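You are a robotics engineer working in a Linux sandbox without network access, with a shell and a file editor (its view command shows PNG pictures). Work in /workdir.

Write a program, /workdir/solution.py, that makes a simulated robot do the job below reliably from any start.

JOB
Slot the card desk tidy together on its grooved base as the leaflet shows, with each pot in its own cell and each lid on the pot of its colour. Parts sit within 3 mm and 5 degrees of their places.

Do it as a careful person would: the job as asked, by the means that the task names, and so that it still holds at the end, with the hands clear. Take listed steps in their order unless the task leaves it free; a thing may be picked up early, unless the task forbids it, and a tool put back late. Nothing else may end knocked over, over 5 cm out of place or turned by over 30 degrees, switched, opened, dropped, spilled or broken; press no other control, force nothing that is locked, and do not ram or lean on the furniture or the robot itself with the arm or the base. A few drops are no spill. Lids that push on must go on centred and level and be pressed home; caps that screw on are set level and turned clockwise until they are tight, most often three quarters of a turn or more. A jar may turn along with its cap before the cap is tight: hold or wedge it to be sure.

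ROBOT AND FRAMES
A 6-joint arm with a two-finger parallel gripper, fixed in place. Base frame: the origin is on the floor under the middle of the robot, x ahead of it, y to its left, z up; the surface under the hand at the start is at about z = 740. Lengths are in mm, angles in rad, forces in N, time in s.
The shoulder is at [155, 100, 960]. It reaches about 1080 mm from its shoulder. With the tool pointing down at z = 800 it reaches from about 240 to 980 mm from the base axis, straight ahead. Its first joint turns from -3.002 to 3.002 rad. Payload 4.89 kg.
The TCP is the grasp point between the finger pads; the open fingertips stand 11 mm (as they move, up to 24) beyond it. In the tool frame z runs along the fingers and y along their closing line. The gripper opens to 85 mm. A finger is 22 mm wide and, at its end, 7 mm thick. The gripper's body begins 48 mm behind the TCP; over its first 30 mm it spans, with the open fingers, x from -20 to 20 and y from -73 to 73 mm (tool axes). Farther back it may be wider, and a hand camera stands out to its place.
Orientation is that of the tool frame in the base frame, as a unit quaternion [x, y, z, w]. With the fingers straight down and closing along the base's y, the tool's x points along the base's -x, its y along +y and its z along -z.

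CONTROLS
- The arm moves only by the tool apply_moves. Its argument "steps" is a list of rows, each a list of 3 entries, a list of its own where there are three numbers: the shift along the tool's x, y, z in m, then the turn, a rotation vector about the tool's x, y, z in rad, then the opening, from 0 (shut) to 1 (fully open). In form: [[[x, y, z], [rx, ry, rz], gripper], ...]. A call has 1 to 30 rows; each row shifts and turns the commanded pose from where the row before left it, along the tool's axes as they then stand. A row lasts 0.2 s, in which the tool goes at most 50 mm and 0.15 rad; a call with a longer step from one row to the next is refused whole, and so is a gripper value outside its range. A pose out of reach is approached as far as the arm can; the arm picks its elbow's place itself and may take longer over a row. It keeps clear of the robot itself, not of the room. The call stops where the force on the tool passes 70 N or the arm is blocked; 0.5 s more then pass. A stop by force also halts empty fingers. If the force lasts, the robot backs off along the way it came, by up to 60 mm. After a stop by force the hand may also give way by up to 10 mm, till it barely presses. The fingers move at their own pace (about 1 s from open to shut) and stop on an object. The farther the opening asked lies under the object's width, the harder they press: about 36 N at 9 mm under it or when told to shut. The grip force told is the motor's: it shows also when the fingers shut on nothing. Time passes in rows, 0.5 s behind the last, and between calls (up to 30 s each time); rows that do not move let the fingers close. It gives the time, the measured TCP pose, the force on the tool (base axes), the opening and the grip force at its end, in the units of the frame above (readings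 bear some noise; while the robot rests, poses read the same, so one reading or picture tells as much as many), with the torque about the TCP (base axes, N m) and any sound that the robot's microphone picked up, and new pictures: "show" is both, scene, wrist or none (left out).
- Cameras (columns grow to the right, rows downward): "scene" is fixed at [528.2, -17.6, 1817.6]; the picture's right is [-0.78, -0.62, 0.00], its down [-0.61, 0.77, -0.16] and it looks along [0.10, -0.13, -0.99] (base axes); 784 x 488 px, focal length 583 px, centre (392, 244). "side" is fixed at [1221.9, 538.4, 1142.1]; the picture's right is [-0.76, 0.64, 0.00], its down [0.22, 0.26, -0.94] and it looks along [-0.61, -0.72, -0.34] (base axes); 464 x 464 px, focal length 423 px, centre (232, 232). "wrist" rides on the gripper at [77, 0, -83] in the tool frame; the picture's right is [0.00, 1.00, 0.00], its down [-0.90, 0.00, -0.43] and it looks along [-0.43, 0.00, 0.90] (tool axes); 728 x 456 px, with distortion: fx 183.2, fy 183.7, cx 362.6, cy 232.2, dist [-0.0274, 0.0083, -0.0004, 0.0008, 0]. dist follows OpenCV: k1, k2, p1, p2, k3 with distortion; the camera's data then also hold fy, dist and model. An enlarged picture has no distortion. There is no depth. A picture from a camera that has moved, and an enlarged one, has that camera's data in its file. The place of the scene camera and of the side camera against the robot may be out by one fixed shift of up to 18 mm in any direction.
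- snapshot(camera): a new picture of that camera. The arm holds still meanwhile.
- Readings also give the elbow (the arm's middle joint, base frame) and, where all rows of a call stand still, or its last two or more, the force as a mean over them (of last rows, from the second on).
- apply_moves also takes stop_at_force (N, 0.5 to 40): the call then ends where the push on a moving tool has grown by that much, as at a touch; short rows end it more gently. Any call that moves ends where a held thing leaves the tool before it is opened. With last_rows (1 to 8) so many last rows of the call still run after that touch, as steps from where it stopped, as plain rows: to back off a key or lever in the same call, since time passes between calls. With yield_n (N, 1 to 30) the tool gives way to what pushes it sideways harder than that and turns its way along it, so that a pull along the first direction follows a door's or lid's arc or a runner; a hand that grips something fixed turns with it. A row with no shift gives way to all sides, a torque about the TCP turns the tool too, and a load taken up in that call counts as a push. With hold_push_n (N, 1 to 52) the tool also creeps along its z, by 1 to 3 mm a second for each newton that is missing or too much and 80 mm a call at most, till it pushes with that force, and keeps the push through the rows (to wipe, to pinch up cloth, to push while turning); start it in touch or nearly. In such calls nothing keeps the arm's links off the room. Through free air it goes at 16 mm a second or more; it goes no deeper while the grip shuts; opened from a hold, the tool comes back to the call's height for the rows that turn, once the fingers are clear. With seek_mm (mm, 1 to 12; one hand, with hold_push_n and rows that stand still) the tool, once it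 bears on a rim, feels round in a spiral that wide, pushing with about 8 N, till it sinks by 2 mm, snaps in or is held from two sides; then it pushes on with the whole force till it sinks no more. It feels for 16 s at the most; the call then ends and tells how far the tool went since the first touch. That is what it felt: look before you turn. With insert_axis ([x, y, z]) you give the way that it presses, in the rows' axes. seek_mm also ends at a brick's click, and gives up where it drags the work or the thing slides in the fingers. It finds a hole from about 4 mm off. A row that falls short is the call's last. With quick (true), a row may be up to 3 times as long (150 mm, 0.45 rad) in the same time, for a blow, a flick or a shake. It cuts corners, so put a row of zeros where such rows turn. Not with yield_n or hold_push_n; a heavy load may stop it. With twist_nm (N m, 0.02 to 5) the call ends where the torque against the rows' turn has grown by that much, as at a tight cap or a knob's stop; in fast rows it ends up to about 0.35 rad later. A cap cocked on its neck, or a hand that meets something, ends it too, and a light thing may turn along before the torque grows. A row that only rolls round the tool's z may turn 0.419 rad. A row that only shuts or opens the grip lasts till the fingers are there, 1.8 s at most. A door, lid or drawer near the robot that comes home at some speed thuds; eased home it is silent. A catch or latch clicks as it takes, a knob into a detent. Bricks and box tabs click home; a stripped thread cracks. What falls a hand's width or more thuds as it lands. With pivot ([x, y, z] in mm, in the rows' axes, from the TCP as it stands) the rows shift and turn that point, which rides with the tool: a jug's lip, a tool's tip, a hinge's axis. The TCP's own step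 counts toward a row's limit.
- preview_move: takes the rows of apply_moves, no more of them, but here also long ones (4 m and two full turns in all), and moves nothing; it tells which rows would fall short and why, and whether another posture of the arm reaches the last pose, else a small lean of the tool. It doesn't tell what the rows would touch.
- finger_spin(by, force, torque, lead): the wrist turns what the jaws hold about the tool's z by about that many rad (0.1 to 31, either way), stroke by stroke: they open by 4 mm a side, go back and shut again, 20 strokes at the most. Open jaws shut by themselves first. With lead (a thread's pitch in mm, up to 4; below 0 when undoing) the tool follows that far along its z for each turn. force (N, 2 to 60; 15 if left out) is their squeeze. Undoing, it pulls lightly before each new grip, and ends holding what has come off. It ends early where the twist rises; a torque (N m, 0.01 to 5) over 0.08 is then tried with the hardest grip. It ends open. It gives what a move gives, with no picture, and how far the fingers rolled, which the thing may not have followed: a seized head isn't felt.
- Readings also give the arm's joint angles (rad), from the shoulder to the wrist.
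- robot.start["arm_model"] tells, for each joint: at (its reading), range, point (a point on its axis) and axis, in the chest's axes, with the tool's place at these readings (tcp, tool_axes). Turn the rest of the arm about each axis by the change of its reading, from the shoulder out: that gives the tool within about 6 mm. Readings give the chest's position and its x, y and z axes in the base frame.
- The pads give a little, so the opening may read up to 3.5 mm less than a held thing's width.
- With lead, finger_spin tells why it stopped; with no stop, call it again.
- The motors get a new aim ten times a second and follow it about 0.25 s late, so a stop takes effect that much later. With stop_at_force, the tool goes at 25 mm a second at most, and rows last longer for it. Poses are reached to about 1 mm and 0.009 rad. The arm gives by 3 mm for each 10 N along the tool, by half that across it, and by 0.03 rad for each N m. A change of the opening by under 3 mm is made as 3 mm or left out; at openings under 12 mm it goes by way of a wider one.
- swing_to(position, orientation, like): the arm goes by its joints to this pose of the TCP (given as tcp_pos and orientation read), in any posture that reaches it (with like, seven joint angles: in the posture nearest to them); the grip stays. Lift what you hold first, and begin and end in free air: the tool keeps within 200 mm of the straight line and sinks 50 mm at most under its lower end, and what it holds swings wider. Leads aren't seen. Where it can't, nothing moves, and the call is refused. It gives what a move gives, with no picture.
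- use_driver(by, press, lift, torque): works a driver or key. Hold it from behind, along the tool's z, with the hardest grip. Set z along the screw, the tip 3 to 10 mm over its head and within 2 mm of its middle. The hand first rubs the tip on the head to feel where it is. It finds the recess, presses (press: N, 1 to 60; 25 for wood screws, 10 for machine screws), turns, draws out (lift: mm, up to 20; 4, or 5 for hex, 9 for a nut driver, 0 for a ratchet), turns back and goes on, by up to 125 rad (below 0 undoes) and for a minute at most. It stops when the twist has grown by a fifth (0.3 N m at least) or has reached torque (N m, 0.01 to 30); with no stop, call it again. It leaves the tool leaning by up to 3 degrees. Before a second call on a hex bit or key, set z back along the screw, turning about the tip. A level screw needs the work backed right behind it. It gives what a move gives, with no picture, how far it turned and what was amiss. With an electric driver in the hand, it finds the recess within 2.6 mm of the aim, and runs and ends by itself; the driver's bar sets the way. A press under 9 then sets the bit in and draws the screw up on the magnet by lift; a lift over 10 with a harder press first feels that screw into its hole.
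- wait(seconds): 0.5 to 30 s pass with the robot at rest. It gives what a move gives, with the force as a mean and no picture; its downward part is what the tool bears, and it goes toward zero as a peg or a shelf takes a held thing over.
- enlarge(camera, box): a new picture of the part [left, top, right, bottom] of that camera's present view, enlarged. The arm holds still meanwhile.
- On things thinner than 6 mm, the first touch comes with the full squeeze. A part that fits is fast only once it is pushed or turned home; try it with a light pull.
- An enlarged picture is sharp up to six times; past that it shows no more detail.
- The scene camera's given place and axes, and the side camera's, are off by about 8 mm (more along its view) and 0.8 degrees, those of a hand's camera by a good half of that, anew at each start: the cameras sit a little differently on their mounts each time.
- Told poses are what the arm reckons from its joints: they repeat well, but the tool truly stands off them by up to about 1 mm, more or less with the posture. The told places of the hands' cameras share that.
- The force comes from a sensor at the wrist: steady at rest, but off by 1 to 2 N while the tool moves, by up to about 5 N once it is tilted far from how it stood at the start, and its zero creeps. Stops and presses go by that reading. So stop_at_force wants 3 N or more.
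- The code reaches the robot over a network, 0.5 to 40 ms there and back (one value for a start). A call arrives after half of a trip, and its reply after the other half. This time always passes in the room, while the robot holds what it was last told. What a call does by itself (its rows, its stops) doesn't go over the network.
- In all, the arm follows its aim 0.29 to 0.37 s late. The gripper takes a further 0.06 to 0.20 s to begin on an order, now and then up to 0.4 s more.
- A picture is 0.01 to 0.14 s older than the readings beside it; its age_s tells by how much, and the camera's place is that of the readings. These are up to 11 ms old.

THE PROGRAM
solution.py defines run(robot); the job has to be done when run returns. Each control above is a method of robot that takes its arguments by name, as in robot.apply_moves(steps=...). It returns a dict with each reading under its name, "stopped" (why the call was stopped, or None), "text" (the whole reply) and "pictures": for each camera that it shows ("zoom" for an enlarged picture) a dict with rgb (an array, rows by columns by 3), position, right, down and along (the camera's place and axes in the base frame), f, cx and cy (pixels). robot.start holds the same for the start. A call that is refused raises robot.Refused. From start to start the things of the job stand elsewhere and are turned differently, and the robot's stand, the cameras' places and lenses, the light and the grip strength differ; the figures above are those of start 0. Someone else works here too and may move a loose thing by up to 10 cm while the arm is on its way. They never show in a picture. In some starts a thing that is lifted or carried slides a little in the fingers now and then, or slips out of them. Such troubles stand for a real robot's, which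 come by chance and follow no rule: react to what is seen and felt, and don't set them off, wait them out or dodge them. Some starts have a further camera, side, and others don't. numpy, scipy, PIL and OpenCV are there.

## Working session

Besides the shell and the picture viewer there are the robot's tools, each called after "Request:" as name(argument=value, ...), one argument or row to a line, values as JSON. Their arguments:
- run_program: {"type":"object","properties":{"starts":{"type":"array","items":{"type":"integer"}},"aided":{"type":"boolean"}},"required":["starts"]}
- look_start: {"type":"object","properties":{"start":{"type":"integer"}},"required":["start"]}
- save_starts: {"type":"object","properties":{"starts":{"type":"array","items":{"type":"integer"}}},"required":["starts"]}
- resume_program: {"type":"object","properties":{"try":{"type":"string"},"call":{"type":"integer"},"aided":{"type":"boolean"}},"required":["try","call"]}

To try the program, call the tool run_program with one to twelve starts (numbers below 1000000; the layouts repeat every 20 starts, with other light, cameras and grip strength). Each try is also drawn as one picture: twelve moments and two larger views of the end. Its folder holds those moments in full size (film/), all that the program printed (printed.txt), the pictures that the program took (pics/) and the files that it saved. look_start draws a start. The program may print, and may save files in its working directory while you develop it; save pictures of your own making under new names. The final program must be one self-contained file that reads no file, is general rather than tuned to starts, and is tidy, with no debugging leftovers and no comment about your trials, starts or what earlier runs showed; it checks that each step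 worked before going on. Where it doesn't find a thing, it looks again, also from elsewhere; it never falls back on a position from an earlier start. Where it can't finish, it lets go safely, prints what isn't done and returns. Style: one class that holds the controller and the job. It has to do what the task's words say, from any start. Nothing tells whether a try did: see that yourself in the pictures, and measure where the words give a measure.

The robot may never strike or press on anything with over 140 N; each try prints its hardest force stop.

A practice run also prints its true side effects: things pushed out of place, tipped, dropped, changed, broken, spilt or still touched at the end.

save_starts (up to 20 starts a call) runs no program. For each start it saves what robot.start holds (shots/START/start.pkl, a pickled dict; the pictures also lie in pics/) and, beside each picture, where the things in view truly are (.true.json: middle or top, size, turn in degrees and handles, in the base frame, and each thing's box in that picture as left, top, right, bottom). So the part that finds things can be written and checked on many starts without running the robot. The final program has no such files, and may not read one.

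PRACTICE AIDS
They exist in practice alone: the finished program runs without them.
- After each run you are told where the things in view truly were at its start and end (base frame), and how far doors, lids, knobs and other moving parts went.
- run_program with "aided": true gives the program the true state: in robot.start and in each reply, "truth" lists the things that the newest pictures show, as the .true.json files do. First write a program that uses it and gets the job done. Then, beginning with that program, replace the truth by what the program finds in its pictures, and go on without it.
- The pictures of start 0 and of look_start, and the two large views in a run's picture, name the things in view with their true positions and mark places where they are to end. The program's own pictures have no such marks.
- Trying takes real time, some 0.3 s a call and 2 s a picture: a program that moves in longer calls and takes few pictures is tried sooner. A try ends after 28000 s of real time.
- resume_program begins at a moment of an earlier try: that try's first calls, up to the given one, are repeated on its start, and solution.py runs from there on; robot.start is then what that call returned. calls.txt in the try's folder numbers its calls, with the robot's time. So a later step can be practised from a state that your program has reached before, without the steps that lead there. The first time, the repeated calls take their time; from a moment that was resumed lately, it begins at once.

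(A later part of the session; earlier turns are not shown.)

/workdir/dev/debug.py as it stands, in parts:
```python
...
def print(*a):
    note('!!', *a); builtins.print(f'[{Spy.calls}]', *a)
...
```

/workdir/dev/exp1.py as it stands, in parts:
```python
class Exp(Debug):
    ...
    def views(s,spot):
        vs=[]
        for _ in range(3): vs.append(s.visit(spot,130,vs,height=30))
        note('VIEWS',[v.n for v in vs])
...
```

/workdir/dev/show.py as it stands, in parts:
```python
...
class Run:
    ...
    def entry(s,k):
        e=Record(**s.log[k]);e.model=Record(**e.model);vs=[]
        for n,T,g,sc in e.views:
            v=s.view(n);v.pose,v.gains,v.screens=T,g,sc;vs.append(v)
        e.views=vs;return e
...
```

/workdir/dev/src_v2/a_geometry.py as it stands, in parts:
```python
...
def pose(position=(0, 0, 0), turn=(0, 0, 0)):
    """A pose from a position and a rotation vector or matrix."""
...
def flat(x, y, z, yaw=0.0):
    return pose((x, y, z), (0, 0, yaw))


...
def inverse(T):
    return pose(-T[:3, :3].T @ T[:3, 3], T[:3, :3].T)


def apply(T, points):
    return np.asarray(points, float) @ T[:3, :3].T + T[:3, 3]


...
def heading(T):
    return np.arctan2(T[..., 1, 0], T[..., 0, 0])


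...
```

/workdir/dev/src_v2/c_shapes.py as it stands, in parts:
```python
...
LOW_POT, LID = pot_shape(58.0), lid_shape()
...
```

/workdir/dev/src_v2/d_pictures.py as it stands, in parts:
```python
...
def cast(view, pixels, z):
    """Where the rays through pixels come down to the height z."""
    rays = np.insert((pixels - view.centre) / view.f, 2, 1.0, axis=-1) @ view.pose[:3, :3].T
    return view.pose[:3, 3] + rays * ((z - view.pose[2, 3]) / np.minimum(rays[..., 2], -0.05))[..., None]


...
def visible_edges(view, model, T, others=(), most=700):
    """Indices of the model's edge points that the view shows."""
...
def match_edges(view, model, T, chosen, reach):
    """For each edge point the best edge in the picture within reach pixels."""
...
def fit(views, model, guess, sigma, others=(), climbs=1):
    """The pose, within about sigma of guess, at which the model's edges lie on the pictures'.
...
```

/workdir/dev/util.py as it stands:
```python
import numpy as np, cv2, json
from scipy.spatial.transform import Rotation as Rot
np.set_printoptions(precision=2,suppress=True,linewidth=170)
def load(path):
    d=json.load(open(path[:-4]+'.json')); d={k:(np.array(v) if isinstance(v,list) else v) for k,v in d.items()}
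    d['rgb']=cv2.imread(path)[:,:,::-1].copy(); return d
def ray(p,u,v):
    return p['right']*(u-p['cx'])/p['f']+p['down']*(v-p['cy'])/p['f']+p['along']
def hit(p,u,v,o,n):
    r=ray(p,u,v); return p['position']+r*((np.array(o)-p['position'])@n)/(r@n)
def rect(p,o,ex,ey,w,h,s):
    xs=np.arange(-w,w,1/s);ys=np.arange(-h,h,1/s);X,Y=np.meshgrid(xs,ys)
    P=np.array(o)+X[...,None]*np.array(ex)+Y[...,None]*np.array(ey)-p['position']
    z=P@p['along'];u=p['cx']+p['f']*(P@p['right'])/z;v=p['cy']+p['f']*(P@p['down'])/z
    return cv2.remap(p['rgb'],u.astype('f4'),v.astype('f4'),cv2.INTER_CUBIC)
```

View /workdir/pics/a.png

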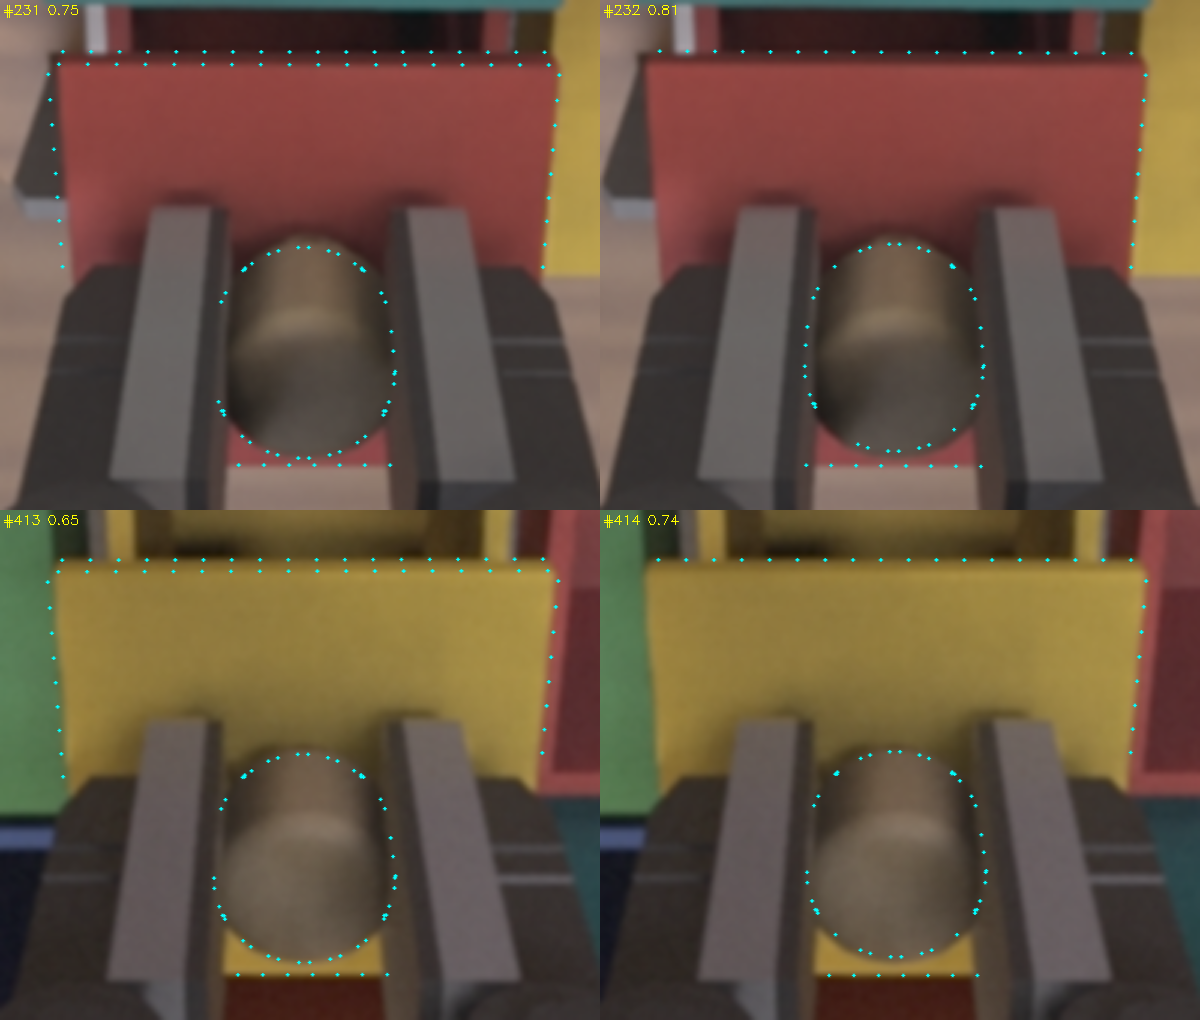

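```bash
cd /workdir; cat > /tmp/s.py <<'E'
import sys;sys.path[:0]=['/workdir/dev']
from show import *
np.set_printoptions(precision=2,suppress=True,linewidth=170)
N=len(LID.model.points);NP=len(LOW_POT.model.points)
for run in ('16_3','16_5','16_16','16_17','16_1'):
    R=Run(run);seen=set()
    for k,e in enumerate(R.log):
        n=len(e['model']['points'])
        if e['caller'] not in('measure',) or n not in(N,NP) or e['views'][-1][0] in seen: continue
        seen.add(e['views'][-1][0]);e=R.entry(k);v=e.views[-1];T=e.pose
        if T[2,2]<0.997 or T[2,3]>753: continue
        z=740 if T[2,3]<745 else 749
        g=flat(*T[:2,3],z,heading(T))
        f=fit([v],e.model,g,(2,2,.01,1e-4,1e-4,.03),e.others)
        m=match_edges(v,e.model,f.pose,visible_edges(v,e.model,f.pose,e.others),3)
        top=8.5 if n==N else 58
        out=[]
        for ax in(0,1):
          for s in(-1,1):
            sel=(np.abs(m.points[:,2]-top)<.01)&(np.abs(m.points[:,ax]-s*22.5)<.01)
            P=apply(inverse(f.pose),cast(v,m.pixels[sel],z+top))
            out.append(np.median(P[:,ax])*s if sel.sum()>2 else np.nan)
        cam=apply(inverse(f.pose),v.pose[:3,3]);ax=np.abs(cam[:2]).argmax()
        print(run,'lid' if n==N else 'pot',k,'along cam %.2f across %.2f'%(sum(out[2*ax:2*ax+2]),sum(out[2-2*ax:4-2*ax])),'free dz %.2f'%(T[2,3]-z),cam.round())
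E
python3 /tmp/s.py | sort -k2,2 -s; grep -h -B6 "JUDGE.* True" runs/016_start{3,5,16,17}/log.txt | grep -E "JUDGE|stopped in" | awk '/stopped in/{gsub(/[][]/," "); for(i=1;i<=NF;i++) if($i=="goal") h=$(i+3)} /JUDGE/{k=$6; if(k!="lid"&&k!="pot")k=$5=="short"?"short":"long"; a[k]=a[k]" "h} END{for(k in a) print k,a[k]}'
```

```text
16_3 lid 147 along cam 45.23 across 45.20 free dz 0.38 [ 79.  -5. 169.]
16_3 lid 156 along cam 45.11 across 45.82 free dz 3.29 [ 75.   0. 174.]
16_3 lid 165 along cam 45.29 across 45.18 free dz 1.30 [ 76.  -5. 172.]
16_3 lid 174 along cam 45.16 across 45.20 free dz 1.24 [ 79.  -8. 167.]
16_5 lid 160 along cam 45.25 across 45.06 free dz -0.08 [ 75.   7. 168.]
16_5 lid 169 along cam 45.23 across 45.12 free dz 1.12 [ 79.   3. 169.]
16_5 lid 187 along cam 45.23 across 45.25 free dz 1.55 [ 76.   3. 169.]
16_16 lid 210 along cam 45.36 across 45.09 free dz 0.86 [ 77.  -0. 163.]
16_16 lid 219 along cam 45.39 across 45.22 free dz 1.46 [ 79.  -4. 163.]
16_16 lid 228 along cam 45.44 across 45.29 free dz 1.75 [ 79.  -2. 166.]
16_17 lid 225 along cam 45.31 across 45.24 free dz 1.62 [ 77.  -0. 167.]
16_17 lid 234 along cam 45.31 across 45.08 free dz 0.07 [ 72.  -3. 164.]
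16_17 lid 243 along cam 45.28 across 45.17 free dz 1.41 [ 73.  -5. 166.]
16_17 lid 252 along cam 45.48 across 45.33 free dz 1.81 [  5.  75. 166.]
16_1 lid 194 along cam 45.06 across 45.08 free dz 0.61 [ 81.   2. 170.]
16_1 lid 203 along cam 45.36 across 45.24 free dz 1.40 [ 85.   1. 173.]
16_1 lid 229 along cam 45.08 across 45.15 free dz 1.17 [ 83.  -2. 174.]
16_3 pot 93 along cam 44.99 across 45.08 free dz 0.02 [ 23.  79. 201.]
16_3 pot 120 along cam 45.06 across 45.27 free dz 0.33 [-79.  24. 203.]
16_3 pot 129 along cam 45.13 across 45.09 free dz 0.16 [ 79.  19. 202.]
16_5 pot 97 along cam 45.06 across 45.05 free dz 0.07 [ 78. -16. 202.]
16_5 pot 124 along cam 45.15 across 44.97 free dz 0.30 [ 77.  25. 202.]
16_5 pot 133 along cam 45.12 across 44.95 free dz 0.11 [-77.  18. 202.]
16_5 pot 142 along cam 45.16 across 45.13 free dz 0.48 [ 79. -16. 202.]
16_16 pot 126 along cam 44.91 across 45.02 free dz -0.12 [ 23.  78. 196.]
16_16 pot 174 along cam 44.97 across 44.96 free dz -0.27 [-17.  76. 198.]
16_16 pot 183 along cam 45.11 across 45.04 free dz 0.08 [-18.  77. 198.]
16_16 pot 192 along cam 45.03 across 45.02 free dz -0.04 [-19.  77. 196.]
16_17 pot 132 along cam 45.00 across 45.43 free dz 0.75 [ 24.  74. 200.]
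16_17 pot 198 along cam 45.02 across 45.28 free dz 0.35 [ 24.  73. 199.]
16_17 pot 207 along cam 45.09 across 45.07 free dz 0.34 [ 75.  16. 198.]
16_17 pot 216 along cam 45.07 across 45.11 free dz 0.47 [ 26.  75. 198.]
16_1 pot 140 along cam 44.83 across 45.03 free dz -0.18 [ 83.  23. 205.]
16_1 pot 167 along cam 44.81 across 44.89 free dz -0.56 [-21.  84. 206.]
16_1 pot 176 along cam 45.05 across 44.98 free dz -0.07 [ 83.  24. 206.]
16_1 pot 185 along cam 45.00 across 45.07 free dz 0.01 [ 85.  24. 205.]
lid  -0.18 -0.49 0.39 -1.36 -1.36 -1.36 -1.36 -1.36 0.77 -0.86 -0.86 -0.86 -0.86 -0.86 -0.86 -0.86 0.55 -0.11 0.74 0.93 0.93 0.93 0.93 0.93 0.47 -0.02 0.57 -1.14 -1.14 -1.14 -1.14 -1.14
pot  -0.5 -0.01 -0.47 1.15 0.68 0.8 -1.36 -1.36 -0.1 -0.38 -0.66 0.63 0.25 0.02 -0.86 -0.86 17.37 0.13 0.76 0.74 1.03 1.03 0.93 0.93 0.16 0.42 -0.23 0.4 -0.05 0.69 -1.14 -1.14
short  0.02 0.16 0.4 0.59 0.93 0.09 0.88 0.49 3.44 0.24 0.24 0.59 0.1 0.3 0.19 -0.12
long  2.81 0.88 -0.24 -0.13 0.15 0.93 -1.07 0.05 3.44 0.46 2.72 1.02
```

```bash
cd /workdir; sed -i "s/ c\[0-9\]\*\\\\\]\/\]\/; //" dev/sh.sh; cat > dev/sh.sh <<'E'
show(){ awk -v a="$2" -v b="$3" 'match($0,/^\[[0-9]+/){n=substr($0,2,RLENGTH-1)+0} n>=a&&n<=b' runs/$1/log.txt | sed 's/  */ /g; s/{.stop_at_force.: \([0-9.]*\)}/feel\1/; s/stopped in row.*/STOP/' | cut -c1-170; }
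brief(){ show $1 $2 $3 | grep -E "CHOOSE|grip w|hunt|!!|FORGET|JUDGE|PARK|grasp|stopped"; }
E
. dev/sh.sh; brief 016_start6 40 520
```

```text
[47 t80 c12] grasp [-0.8 -0.33 -0.04 -0.2 -0.22 0. ] gap 2.8 25.1 F [0.1, -0.4, 0.9]
[53 t90 c12] FORGET back long wall [ 821.11 -152.83 817.86] STOP
[53 t90 c12] stopped STOP
!! back long wall: it slipped out of the fingers
 hunt#59 pics [56, 58, 60, 62] grey long wall merit 0.89 sup 0.92/942 at [ 821.15 -152.65 778.83] up [0.05 0. 1. ]
[64 t113 c21] JUDGE back long wall False [-2.2 0.36 4.83 -0.03 3.13 0.14] base [ 781.41 -121.64 -130.48]
[64 t113 c21] CHOOSE back long wall at [ 821.15 -152.65 778.83] up [0.05 0. 1. ] yaw 50
[64 t113 c24] grip w 3.0 [-50. 0. 40.93] z [ 0. 0. -1.] x [-1. 0. 0.] tilt 3
[71 t131 c24] grasp [-0.83 0.19 0.49 0.13 -0.09 0.21] gap 2.8 24.7 F [-0.5, -0.1, 1.2]
[88 t156 c25] JUDGE back long wall True [-0.07 0.45 0.32 -0.03 -0.03 0.03] base [ 781.51 -122.95 -130.53]
[88 t156 c25] CHOOSE middle long wall at [1011.12 6.76 775. ] up [0. 0. 1.] yaw -131
[88 t156 c27] grip w 3.0 [51.72 0. 50.65] z [-0.17 -0. -0.98] x [ 0.98 -0. -0.17] tilt 10
[95 t170 c27] grasp [ 0.3 0.11 -0.63 -0.1 0.14 0.4 ] gap 2.8 25.5 F [-0.3, -0.6, 0.3]
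[112 t196 c28] JUDGE middle long wall True [-0.17 -0.06 -0.18 -0.03 0.03 0.12] base [ 780.8 -123.26 -130.67]
[112 t196 c28] CHOOSE front long wall at [1036.78 -15.54 775. ] up [0. 0. 1.] yaw -131
[112 t196 c30] grip w 3.0 [53.4 0. 42.04] z [-0.34 -0. -0.94] x [ 0.94 -0. -0.34] tilt 20
[119 t211 c31] grasp [-0.18 0.07 -0.01 0.32 -0.04 -0.23] gap 2.8 24.5 F [-0.1, 0.1, 1.1]
[121 t214 c31] FORGET front long wall [1037.41 -16.3 883.77] STOP
[121 t214 c31] stopped STOP
!! front long wall: it slipped out of the fingers
 hunt#87 pics [123, 125, 127, 129] grey long wall merit 0.89 sup 0.89/1119 at [1017.1 0.78 763.81] up [-0. -1. -0.]
[129 t226 c41] CHOOSE front long wall at [1017.1 0.78 763.81] up [-0. -1. -0.] yaw 49
[129 t226 c213] grip w 52.0 [-50.34 -23.29 26. ] z [0.5 0.87 0. ] x [-0.87 0.5 0. ] tilt 30
[135 t271 c213] stopped STOP
[137 t273 c213] grasp [1.03 0.02 1.02 0.33 0.18 0.29] gap 52.0 16.9 F [0.2, 0.0, 0.1]
[138 t275 c213] PARK
[139 t283 c220] FORGET front long wall [1017.1 0.32 934.62] STOP
[139 t283 c220] stopped STOP
!! front long wall: it slipped out of the fingers
 hunt#108 pics [141, 143, 145, 147] grey long wall merit 0.90 sup 0.90/1109 at [1009.13 -7.83 763.77] up [-0. -1. -0.01]
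[147 t298 c229] CHOOSE front long wall at [1009.13 -7.83 763.77] up [-0. -1. -0.01] yaw 48
[147 t298 c405] grip w 52.0 [-38.34 -23.29 26. ] z [0.5 0.87 0. ] x [-0.87 0.5 0. ] tilt 30
[155 t344 c405] grasp [-0.54 0.39 2.35 0.27 0.02 0.01] gap 52.0 16.6 F [0.8, 0.0, 0.6]
[156 t346 c406] PARK
!! front long wall: it needs another hold
[170 t376 c411] FORGET front long wall [1026.52 25.22 837.21] 
 hunt#126 pics [172, 174, 176, 178] grey long wall merit 0.25 sup 0.30/660 at [1181.43 155.8 751.26] up [-0.03 -0.83 0.56]
 hunt#145 pics [182, 184, 186, 189] grey long wall merit 0.67 sup 0.74/636 at [1046.07 -42.35 836.51] up [-1. -0.09 0. ]
[189 t423 c429] CHOOSE front long wall at [1046.07 -42.35 836.51] up [-1. -0.09 0. ] yaw 127
[189 t423 c432] grip w 3.0 [-54.96 0. 42.1 ] z [ 0.5 0. -0.87] x [-0.87 0. -0.5 ] tilt 60
[196 t445 c432] grasp [-0.04 -0.06 0.19 -0.06 0.24 -0.08] gap 2.8 24.7 F [-0.7, -0.3, 1.2]
[216 t484 c433] JUDGE front long wall False [-8.68 0.34 5.96 -0.08 3. -0.14] base [ 780.33 -123.07 -130.71]
!! front long wall: it sits 10.5 mm off its place
[216 t484 c433] JUDGE front long wall False [-8.68 0.34 5.96 -0.08 3. -0.14] base [ 780.33 -123.07 -130.71]
[216 t484 c433] CHOOSE front long wall at [748.35 -84.11 779.96] up [0.05 0. 1. ] yaw 49
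[216 t484 c436] grip w 3.0 [53.4 0. 42.04] z [-0.34 -0. -0.94] x [ 0.94 -0. -0.34] tilt 17
[224 t503 c436] grasp [ 0.3 0.31 -0.59 0.13 -0.25 -0.04] gap 2.8 24.6 F [-0.9, 0.9, 0.2]
[226 t506 c437] FORGET front long wall [749.65 -81.82 905.06] STOP
[226 t506 c437] stopped STOP
!! front long wall: it slipped out of the fingers
 hunt#164 pics [228, 230, 232, 234] grey long wall merit 0.92 sup 0.96/908 at [750.15 -82.2 779. ] up [ 0.06 -0.01 1. ]
[236 t527 c444] JUDGE front long wall False [-11. -0.62 5. 0.83 3.45 -0.02] base [ 781.2 -123.68 -130.93]
[236 t527 c444] CHOOSE front long wall at [750.15 -82.2 779. ] up [ 0.06 -0.01 1. ] yaw 49
[236 t527 c447] grip w 3.0 [-51.72 0. 41.65] z [ 0.17 0. -0.98] x [-0.98 0. -0.17] tilt 13
[242 t539 c447] grasp [-0.12 0.39 0.27 -0.01 0.04 -0.21] gap 2.8 24.8 F [-0.8, 0.1, 0.7]
[259 t570 c448] JUDGE front long wall True [ 0.12 0.43 -0.17 0.17 -0.09 0.34] base [ 780.64 -122.5 -131. ]
[259 t570 c448] CHOOSE short wall 1 at [882.79 118.26 770. ] up [0. 0. 1.] yaw -131
[259 t570 c449] grip w 3.0 [25. 0. 40.93] z [ 0. -0. -1.] x [1. 0. 0.] tilt 0
!! short wall 1: it is no longer where it was
[263 t581 c449] FORGET short wall 1 [882.79 118.26 770. ] 
 hunt#192 pics [266, 268, 270, 273] grey short wall merit 0.85 sup 0.88/683 at [982.58 6.42 770.57] up [-0. -0.02 1. ]
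[273 t599 c456] CHOOSE short wall 1 at [982.58 6.42 770.57] up [-0. -0.02 1. ] yaw 35
[273 t599 c457] grip w 3.0 [-26.72 0. 41.65] z [ 0.17 0. -0.98] x [-0.98 0. -0.17] tilt 10
[282 t622 c457] grasp [-0.51 0.38 -0.13 0.11 0.19 -0.04] gap 2.8 25.2 F [-0.5, 0.3, -0.7]
[295 t644 c458] JUDGE short wall 1 True [ 0.39 0.3 0.17 0.08 -0.03 0.18] base [ 781.22 -122.83 -131.02]
[295 t644 c458] CHOOSE short wall 2 at [908.45 95.96 770. ] up [0. 0. 1.] yaw -131
[295 t644 c459] grip w 3.0 [25. 0. 40.93] z [ 0. -0. -1.] x [1. 0. 0.] tilt 0
!! short wall 2: it is no longer where it was
[299 t653 c459] FORGET short wall 2 [908.45 95.96 770. ] 
 hunt#222 pics [302, 304, 307, 309] grey short wall merit 0.87 sup 0.92/568 at [924.4 90.42 769.91] up [-0. 0.02 1. ]
[309 t673 c466] CHOOSE short wall 2 at [924.4 90.42 769.91] up [-0. 0.02 1. ] yaw 35
[309 t673 c467] grip w 3.0 [-32.61 0. 55.21] z [ 0.77 -0. -0.64] x [ 0.64 -0. 0.77] tilt 50
[315 t692 c468] grasp [-0.08 -0.26 0.1 -0.07 -0.47 0.23] gap 2.8 25.0 F [-0.6, -0.3, 0.4]
[329 t723 c469] JUDGE short wall 2 True [ 0.72 -0.13 0.21 -0.2 0.17 0.54] base [ 782.06 -122.68 -131.3 ]
[329 t723 c469] CHOOSE short wall 3 at [934.12 73.66 770. ] up [0. 0. 1.] yaw -131
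[329 t723 c470] grip w 3.0 [25. 0. 40.93] z [ 0. -0. -1.] x [1. 0. 0.] tilt 0
!! short wall 3: it is no longer where it was
[333 t733 c470] FORGET short wall 3 [934.12 73.66 770. ] 
 hunt#246 pics [336, 338, 340, 342] grey short wall merit 0.82 sup 0.88/579 at [963.7 33.69 770.44] up [ 0. -0.06 1. ]
[342 t745 c476] CHOOSE short wall 3 at [963.7 33.69 770.44] up [ 0. -0.06 1. ] yaw 35
[342 t745 c481] grip w 3.0 [-55. 0. 40.93] z [ 0. 0. -1.] x [-1. 0. 0.] tilt 3
[348 t769 c482] grasp [ 0.59 0.36 -0.1 -0.21 0.07 0. ] gap 3.2 25.3 F [-0.7, 0.5, 0.3]
[349 t771 c482] PARK
!! short wall 3: it needs another hold
[362 t796 c487] FORGET short wall 3 [882.88 118.19 761.53] 
 hunt#262 pics [365, 367, 369, 371] grey short wall merit 0.86 sup 0.91/461 at [882.89 118.34 760.98] up [-0. -0. 1.]
[371 t811 c494] CHOOSE short wall 3 at [882.89 118.34 760.98] up [-0. -0. 1.] yaw 49
[371 t811 c495] grip w 3.0 [25. 0. 49.93] z [ 0. -0. -1.] x [1. 0. 0.] tilt 0
[378 t830 c495] grasp [-0.23 -0.02 -0.12 0.2 -0.25 -0.06] gap 2.8 25.2 F [-0.2, -0.2, 0.2]
[391 t852 c495] JUDGE short wall 3 True [ 0.89 -0.02 0.06 -0.02 0.01 0.23] base [ 782.19 -123.39 -131.28]
[391 t852 c495] CHOOSE short wall 4 at [959.78 51.36 770. ] up [0. 0. 1.] yaw -131
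[391 t852 c496] grip w 3.0 [25. 0. 40.93] z [ 0. -0. -1.] x [1. 0. 0.] tilt 0
!! short wall 4: it is no longer where it was
[394 t860 c497] FORGET short wall 4 [959.78 51.36 770. ] 
 hunt#297 pics [397, 399, 401, 403] grey short wall merit 0.79 sup 0.80/689 at [944.68 60.82 770.42] up [ 0. -0.02 1. ]
[403 t871 c502] CHOOSE short wall 4 at [944.68 60.82 770.42] up [ 0. -0.02 1. ] yaw 35
[403 t871 c503] grip w 3.0 [-25. 0. 40.93] z [ 0. 0. -1.] x [-1. 0. 0.] tilt 1
[409 t891 c503] grasp [ 0.15 0.4 -0.86 0.12 -0.05 -0.09] gap 2.8 25.3 F [-1.1, 0.5, 1.6]
[412 t895 c503] FORGET short wall 4 [877.49 -42.58 879.43] STOP
[412 t895 c503] stopped STOP
!! short wall 4: it slipped out of the fingers
 hunt#310 pics [414, 416, 418, 421] grey short wall merit 0.87 sup 0.90/711 at [927.38 27.1 776.98] up [ 0.11 -0.02 0.99]
[421 t911 c508] CHOOSE short wall 4 at [927.38 27.1 776.98] up [ 0.11 -0.02 0.99] yaw 26
[421 t911 c509] grip w 3.0 [25. 0. 40.93] z [ 0. -0. -1.] x [1. 0. 0.] tilt 7
[427 t926 c509] grasp [ 0.01 -0.14 -0.42 0.08 0.11 -0.06] gap 2.8 24.9 F [-0.9, 1.3, 0.9]
[442 t952 c510] JUDGE short wall 4 True [ 0.55 -0.18 0.11 0.06 -0.03 -0.06] base [ 782.47 -123.38 -130.89]
[442 t952 c510] CHOOSE blue pot at [ 610.47 -299.97 777.17] up [ 0. -0. 1.] yaw 46
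[442 t952 c511] grip w 3.0 [-0. 21. 69.43] z [ 0. 0. -1.] x [-1. 0. 0.] tilt 0
[448 t963 c511] grasp [ 0.06 -0.27 -0.14 -0.02 0.13 -0.1 ] gap 2.8 24.6 F [-0.5, 0.3, -0.7]
[463 t986 c511] JUDGE blue pot True [-0.39 0.94 -0.37 -0.22 0.2 0.06] base [ 782.78 -123.89 -130.97]
[463 t986 c511] CHOOSE orange pot at [ 511.91 -155.81 778.68] up [-0. -0. 1.] yaw 70
[463 t986 c512] grip w 3.0 [ 0. 21. 77.93] z [ 0. -0. -1.] x [1. 0. 0.] tilt 0
[469 t1000 c513] grasp [ 0.26 -0.75 -0.25 -0.07 -0.13 0.23] gap 2.8 24.9 F [-1.0, 0.1, 0.6]
[482 t1023 c513] JUDGE orange pot True [-1.11 0.89 0.19 0.03 0.09 0.24] base [ 782.88 -123.83 -131.04]
[482 t1023 c513] CHOOSE teal pot at [ 511.32 -427.38 794.54] up [ 0. -0. 1.] yaw 27
[482 t1023 c514] grip w 3.0 [ 0. 21. 91.93] z [ 0. -0. -1.] x [1. 0. 0.] tilt 0
[487 t1035 c514] grasp [ 0.02 0.42 -0.17 0.16 -0.28 0.21] gap 2.8 24.5 F [-0.6, -0.4, 0.8]
[490 t1042 c514] FORGET teal pot [ 649.72 -345.3 903.54] STOP
[490 t1042 c514] stopped STOP
!! teal pot: it slipped out of the fingers
 hunt#360 pics [492, 494, 496, 498] teal pot merit 0.99 sup 0.99/942 at [ 614.41 -374.07 794.83] up [-0. -0. 1.]
[498 t1056 c521] CHOOSE teal pot at [ 614.41 -374.07 794.83] up [-0. -0. 1.] yaw 76
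[498 t1056 c522] grip w 3.0 [ 0. 21. 91.93] z [ 0. 0. -1.] x [-1. 0. 0.] tilt 0
[503 t1069 c522] grasp [-0.06 -0.12 -0.03 -0.13 -0.13 -0.35] gap 2.8 24.8 F [0.0, 0.2, 1.3]
[517 t1093 c522] JUDGE teal pot True [-0.37 0.12 0.37 -0.05 0.17 -0.46] base [ 782.08 -123.41 -131.04]
[517 t1093 c522] CHOOSE green pot at [ 626.87 -185.59 777.2 ] up [ 0. -0. 1.] yaw 45
[517 t1093 c523] grip w 3.0 [-21. 0. 69.43] z [ 0. -0. -1.] x [0. 1. 0.] tilt 0
```

```bash
cd /workdir && ls dev dev/src runs | head -100 && wc -l dev/src/*.py && cat dev/build.py && cat dev/sh.sh && cat dev/ed.py
```

```text
dev:
build.py
coarse.py
coarse0.pkl
coarse20.pkl
debug.py
ed.py
exp1.py
exp2.py
exp3.py
lib0.py
mont.py
probe.py
resume.py
sh.sh
show.py
src
src_v1
src_v2
t_blob.py
t_cal.py
t_coarse.py
t_coarse2.py
t_col.py
t_dry.py
t_fit.py
t_hold.py
t_hunt.py
t_leaf.py
t_lid.py
t_plan.py
t_rack.py
t_rails.py
t_scene.py
t_track.py
util.py
vision.py

dev/src:
a_geometry.py
b_arm.py
c_shapes.py
d_pictures.py
e_job.py

runs:
002_start1
003_start1
004_start1
005_start1
006_start1
007_start1
008_start1
010_start0
011_start2
011_start3
011_start4
012_start2
012_start4
013_start2
014_start2
015_start2
016_start1
016_start16
016_start17
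016_start3
016_start5
016_start6
017_start1
018_start1
019_start1
020_start1
  164 dev/src/a_geometry.py
   97 dev/src/b_arm.py
  233 dev/src/c_shapes.py
  392 dev/src/d_pictures.py
  643 dev/src/e_job.py
 1529 total
import sys,re,glob
text=''
for f in sorted(glob.glob('/workdir/dev/src/[a-z]_*.py')):
    s=open(f).read()
    s=re.sub(r'\Afrom [a-z]_\w+ import \*\n','',s)
    text+=s
if len(sys.argv)>1:
    for name in sys.argv[1:]: text+='\n\n'+open(f'/workdir/dev/{name}.py').read()
open('/workdir/solution.py','w').write(text)
print(len(text.splitlines()),'lines')
show(){ awk -v a="$2" -v b="$3" 'match($0,/^\[[0-9]+/){n=substr($0,2,RLENGTH-1)+0} n>=a&&n<=b' runs/$1/log.txt | sed 's/  */ /g; s/{.stop_at_force.: \([0-9.]*\)}/feel\1/; s/stopped in row.*/STOP/' | cut -c1-170; }
brief(){ show $1 $2 $3 | grep -E "CHOOSE|grip w|hunt|!!|FORGET|JUDGE|PARK|grasp|stopped"; }
def edit(p,pairs):
    p='/workdir/dev/'+p;s=open(p).read()
    for a,b in pairs:
        assert s.count(a)==1,(a,s.count(a))
        s=s.replace(a,b)
    open(p,'w').write(s)
def swap(p,start,end,new):
    p='/workdir/dev/'+p;s=open(p).read()
    assert s.count(start)==1,(start,s.count(start))
    a=s.index(start);b=s.index(end,a+1) if end else len(s)
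    open(p,'w').write(s[:a]+new+s[b:])
```

```bash
cd /workdir && cat dev/src/a_geometry.py dev/src/b_arm.py
```

```text
"""Slots the card desk tidy together on its grooved base, in the order of its leaflet.

Lengths are in mm and angles in rad. A pose is a 4x4 matrix; a box is (pose of its middle, half sizes).
"""
from contextlib import suppress
from itertools import permutations, product
from types import SimpleNamespace as Record

import cv2
import numpy as np
from scipy.spatial.transform import Rotation

TABLE_Z, BOARD_Z, BASE_Z = 740.0, 749.0, 758.0
CARD = 3.0
PITCH = 50.0
GROOVE_LENGTH, GROOVE_WIDTH, GROOVE_DEPTH = 178.0, 4.0, 10.0
RACK_PITCH, RAIL_HEIGHT, RAIL_REACH = 34.0, 12.0, 58.0
LANES = [(lane - 3) * RACK_PITCH for lane in range(7)]
POT = 45.0
PLUG = 6.0
FULL_GAP = 85.0
UP = np.array([0.0, 0.0, 1.0])

# Hue from, hue to (degrees), least and most saturation.
COLOURS = {"red": (-20, 8.5, 0.42, 1), "orange": (9, 29, 0.52, 1), "yellow": (35, 60, 0.47, 1),
           "green": (85, 160, 0.25, 1), "teal": (163, 199, 0.33, 1), "blue": (216, 245, 0.33, 1),
           "grey": (0, 360, 0, 0.16)}
PAINTS = [colour for colour in COLOURS if colour != "grey"]
BASE_TINT = np.array([1.0, 0.787, 0.6])


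# ---------------------------------------------------------------- geometry

def replaced(record, **changes):
    return Record(**{**vars(record), **changes})


def column(records, name):
    return np.array([getattr(record, name) for record in records])


def pose(position=(0, 0, 0), turn=(0, 0, 0)):
    """A pose from a position and a rotation vector or matrix."""
    T = np.eye(4)
    turn = np.asarray(turn, float)
    T[:3, :3] = turn if turn.ndim == 2 else cv2.Rodrigues(turn)[0]
    T[:3, 3] = position
    return T


def flat(x, y, z, yaw=0.0):
    return pose((x, y, z), (0, 0, yaw))


def downward(position=(0, 0, 0), yaw=0.0, pitch=0.0):
    """The tool pointing down, its x along yaw, then pitched about its closing line."""
    return flat(*position, yaw) @ pose(turn=(np.pi, 0, 0)) @ pose(turn=(0, pitch, 0))


def inverse(T):
    return pose(-T[:3, :3].T @ T[:3, 3], T[:3, :3].T)


def apply(T, points):
    return np.asarray(points, float) @ T[:3, :3].T + T[:3, 3]


def twist(T):
    """Position and rotation vector of a pose, as six numbers."""
    return np.concatenate([T[:3, 3], Rotation.from_matrix(T[:3, :3]).as_rotvec()])


def nudged(T, step):
    return T @ pose(step[:3], step[3:])


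def shifted(T, offset):
    return pose(offset) @ T


def raised(T, height):
    return shifted(T, UP * height)


def backed(T, distance):
    return T @ pose((0, 0, -distance))


def heading(T):
    return np.arctan2(T[..., 1, 0], T[..., 0, 0])


def wrap(angle):
    return (angle + np.pi) % (2 * np.pi) - np.pi


def length(v):
    return np.linalg.norm(v, axis=-1)


def unit(v):
    return v / np.maximum(length(v), 1e-9)[..., None]


def apart(A, B):
    """The distance and the angle between two poses."""
    change = twist(inverse(A) @ B)
    return length(change[:3]), length(change[3:])


def box(x, y, z):
    """A box from its three spans; a single number stands for a span to both sides."""
    spans = np.sort([(-span, span) if np.isscalar(span) else span for span in (x, y, z)]).astype(float)
    return pose(spans.mean(1)), (spans[:, 1] - spans[:, 0]) / 2


def placed(T, boxes):
    return [(T @ middle, half) for middle, half in boxes]


def corners(boxes):
    signs = np.array(list(product((-1, 1), repeat=3)))
    return np.concatenate([apply(middle, signs * half) for middle, half in boxes])


def hidden(eyes, points, boxes, shrink=0.25):
    """Which points a box hides from the eye, or from their eyes."""
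    out = np.zeros(len(points), bool)
    for middle, half in boxes:
        back = inverse(middle)
        start = apply(back, points)
        way = apply(back, eyes) - start
        way[np.abs(way) < 1e-9] = 1e-9
        low, high = (shrink - half - start) / way, (half - shrink - start) / way
        enter, leave = np.minimum(low, high).max(1), np.maximum(low, high).min(1)
        out |= (enter < leave) & (leave > 0) & (enter < 1)
    return out


def distances(points, boxes):
    """How far each point lies from each box."""
    middles, halves = (np.array(entries) for entries in zip(*boxes))
    local = np.einsum("mji,...mj->...mi", middles[:, :3, :3], points[..., None, :] - middles[:, :3, 3])
    return length(np.maximum(np.abs(local) - halves, 0))


def clearance(frames, boxes, others, enough=25.0):
    """For each of the frames, the least room between the boxes that ride with it and the others."""
    room = np.full(len(frames), enough)
    if not (len(frames) and boxes and others):
        return room
    mine = (frames[:, None] @ np.array([middle for middle, _ in boxes])).reshape(-1, 4, 4)
    sizes = np.tile([half for _, half in boxes], (len(frames), 1))
    i, j = np.nonzero(distances(mine[:, :3, 3], others) - length(sizes)[:, None] < enough)
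    theirs, halves = (np.array(entries)[j] for entries in zip(*others))
    edges = mine[i, :3, :3].transpose(0, 2, 1) @ theirs[:, :3, :3]
    offset = np.einsum("pji,pj->pi", theirs[:, :3, :3], mine[i, :3, 3] - theirs[:, :3, 3])
    crossed = np.cross(np.eye(3)[:, None], edges[:, None]).reshape(-1, 9, 3)
    axes = np.concatenate([np.broadcast_to(np.eye(3), edges.shape), edges, crossed], axis=1)
    gaps = (np.abs(axes @ offset[..., None]) - np.abs(axes) @ halves[..., None]
            - np.abs(axes @ edges.transpose(0, 2, 1)) @ sizes[i, :, None])[..., 0]
    gaps = np.where(length(axes) > 1e-3, gaps / np.maximum(length(axes), 1e-3), -np.inf)
    np.minimum.at(room, i // len(boxes), gaps.max(1))
    return room
from a_geometry import *


# ---------------------------------------------------------------- hand and arm

CAMERA = pose((77, 0, -83), np.array([[0, 1, 0], [-0.9023, 0, -0.431], [-0.431, 0, 0.9023]]).T)
HOUSING = [box(20, 38, (-49, -78)), box(30, 50, (-78, -103)), box(38, 38, (-103, -200)),
           box((-55, -30), 17, (-85, -121))]
CAMERA_BOXES = [box((62, 98), 14, (-84, -118)), box((38, 70), 10, (-102, -136))]


def fingertip(gap):
    """How far the fingertips stand beyond the TCP."""
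    return np.interp(gap, (0, 21, 58, FULL_GAP), (24, 23.5, 19, 11))


def finger_boxes(gap):
    tip, face, elbow = fingertip(gap), gap / 2, np.interp(gap, (0, 21, FULL_GAP), (62, 66, 75))
    boxes = []
    for side in (-1, 1):
        boxes += [box(11, (side * face, side * (face + 7)), (tip, tip - 38)),
                  box(7.5, (side * face, side * (face + 13.5)), (tip - 6, tip - 42)),
                  box(17.5, (side * face, side * min(face + 32, elbow)), (tip - 39, tip - 52)),
                  box(17.5, (side * 4, side * min(face + 44, elbow)), (tip - 52, -55)),
                  box(19, (side * 4, side * elbow), (-52, -92))]
    return boxes


def hand_boxes(gap):
    return finger_boxes(gap) + HOUSING + CAMERA_BOXES


def measure_arm(start):
    """The arm's link lengths and joint ranges, from the robot's own model of it."""
    model = start["arm_model"]
    points, axes, tcp = np.array(model["point"]), np.array(model["axis"]), np.array(model["tcp"])
    foot, shoulder, _, elbow, wrist, knuckle, _ = points
    across, forward = axes[1], -axes[5]
    centre = knuckle + forward * ((tcp - knuckle) @ forward)
    upper, fore = length(np.cross([elbow - shoulder, wrist - elbow], across))
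    return Record(foot=foot + start["chest position"], upper=upper, fore=fore, aside=(centre - foot) @ across,
                  link=length(centre - knuckle), hand=length(tcp - centre), offset=(knuckle - wrist) @ across,
                  most_roll=model["range"][6][1] - 0.06)


def wrist_axes(arm, positions, pointing):
    """The wrist's centre, the shoulder's axis and the fifth joint's axis for TCPs and tool z axes."""
    centre = positions - arm.hand * pointing
    x, y = (centre - arm.foot)[:, :2].T
    bearing = np.arctan2(y, x) - np.arcsin(np.minimum(arm.aside / np.hypot(x, y), 1))
    across = np.column_stack([-np.sin(bearing), np.cos(bearing), 0 * bearing])
    return centre, across, unit(np.cross(across, pointing))


def posture(arm, tools):
    """For tool poses: whether the arm reaches them, the last joint's angle, and points along the links."""
    pointing, sideways = tools[:, :3, 2], tools[:, :3, 0]
    centre, across, fifth = wrist_axes(arm, tools[:, :3, 3], pointing)
    knuckle = centre + arm.link * fifth
    span = knuckle - arm.aside * across - arm.foot
    far = length(span)
    along = (far ** 2 + arm.upper ** 2 - arm.fore ** 2) / (2 * far)
    rise = np.sqrt(np.maximum(arm.upper ** 2 - along ** 2, 0))
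    elbow = arm.foot + unit(span) * along[:, None] + np.cross(unit(span), across) * rise[:, None]
    wrist = knuckle - arm.offset * across
    roll = np.arctan2((np.cross(fifth, sideways) * pointing).sum(1), (fifth * sideways).sum(1))
    reached = ((far < arm.upper + arm.fore - 12) & (far > 150) & (np.abs(roll) < arm.most_roll)
               & (np.abs((across * pointing).sum(1)) < 0.9) & (length((centre - arm.foot)[:, :2]) > arm.aside + 70))
    links = [centre, knuckle] + [wrist + t * (elbow - wrist) for t in np.linspace(0, 1, 5)]
    return Record(reached=reached, roll=roll, links=np.stack(links, axis=1))


def swing(arm, start, goal, fineness=1):
    """Poses from start to goal, round the arm's foot and without passing the last joint's stop."""
    rolls = posture(arm, np.array([start, goal])).roll
    ends = np.array([start[:3, 3], goal[:3, 3]]) - arm.foot
    bearings = np.unwrap(np.arctan2(ends[:, 1], ends[:, 0]))
    t = np.linspace(0, 1, 1001)[:, None]
    blend = np.hstack([1 - t, t])
    radius, bearing, roll = blend @ length(ends[:, :2]), blend @ bearings, (blend @ rolls)[:, None]
    positions = arm.foot + np.column_stack([radius * np.cos(bearing), radius * np.sin(bearing), blend @ ends[:, 2]])
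    pointing = unit(blend @ np.array([start[:3, 2], goal[:3, 2]]))
    fifth = wrist_axes(arm, positions, pointing)[2]
    sideways = np.cos(roll) * fifth + np.sin(roll) * np.cross(pointing, fifth)
    axes = np.stack([sideways, np.cross(pointing, sideways), pointing], axis=-1)
    turned = Rotation.from_matrix(axes[:-1].transpose(0, 2, 1) @ axes[1:]).magnitude()
    rows = np.cumsum(np.maximum(length(np.diff(positions, axis=0)) / 44, turned / 0.13)) * fineness
    chosen = np.searchsorted(rows, np.linspace(0, rows[-1], int(rows[-1]) + 2)[1:]) + 1
    return [pose(positions[k], axes[k]) for k in chosen]


def line(start, goal, stride=25.0):
    """Poses along the straight way from start to goal."""
    distance, angle = apart(start, goal)
    count = max(1, int(np.ceil(max(distance / stride, angle / 0.1) - 1e-6)))
    change = twist(inverse(start) @ goal)
    return [nudged(start, change * (k + 1) / count) for k in range(count)]
```

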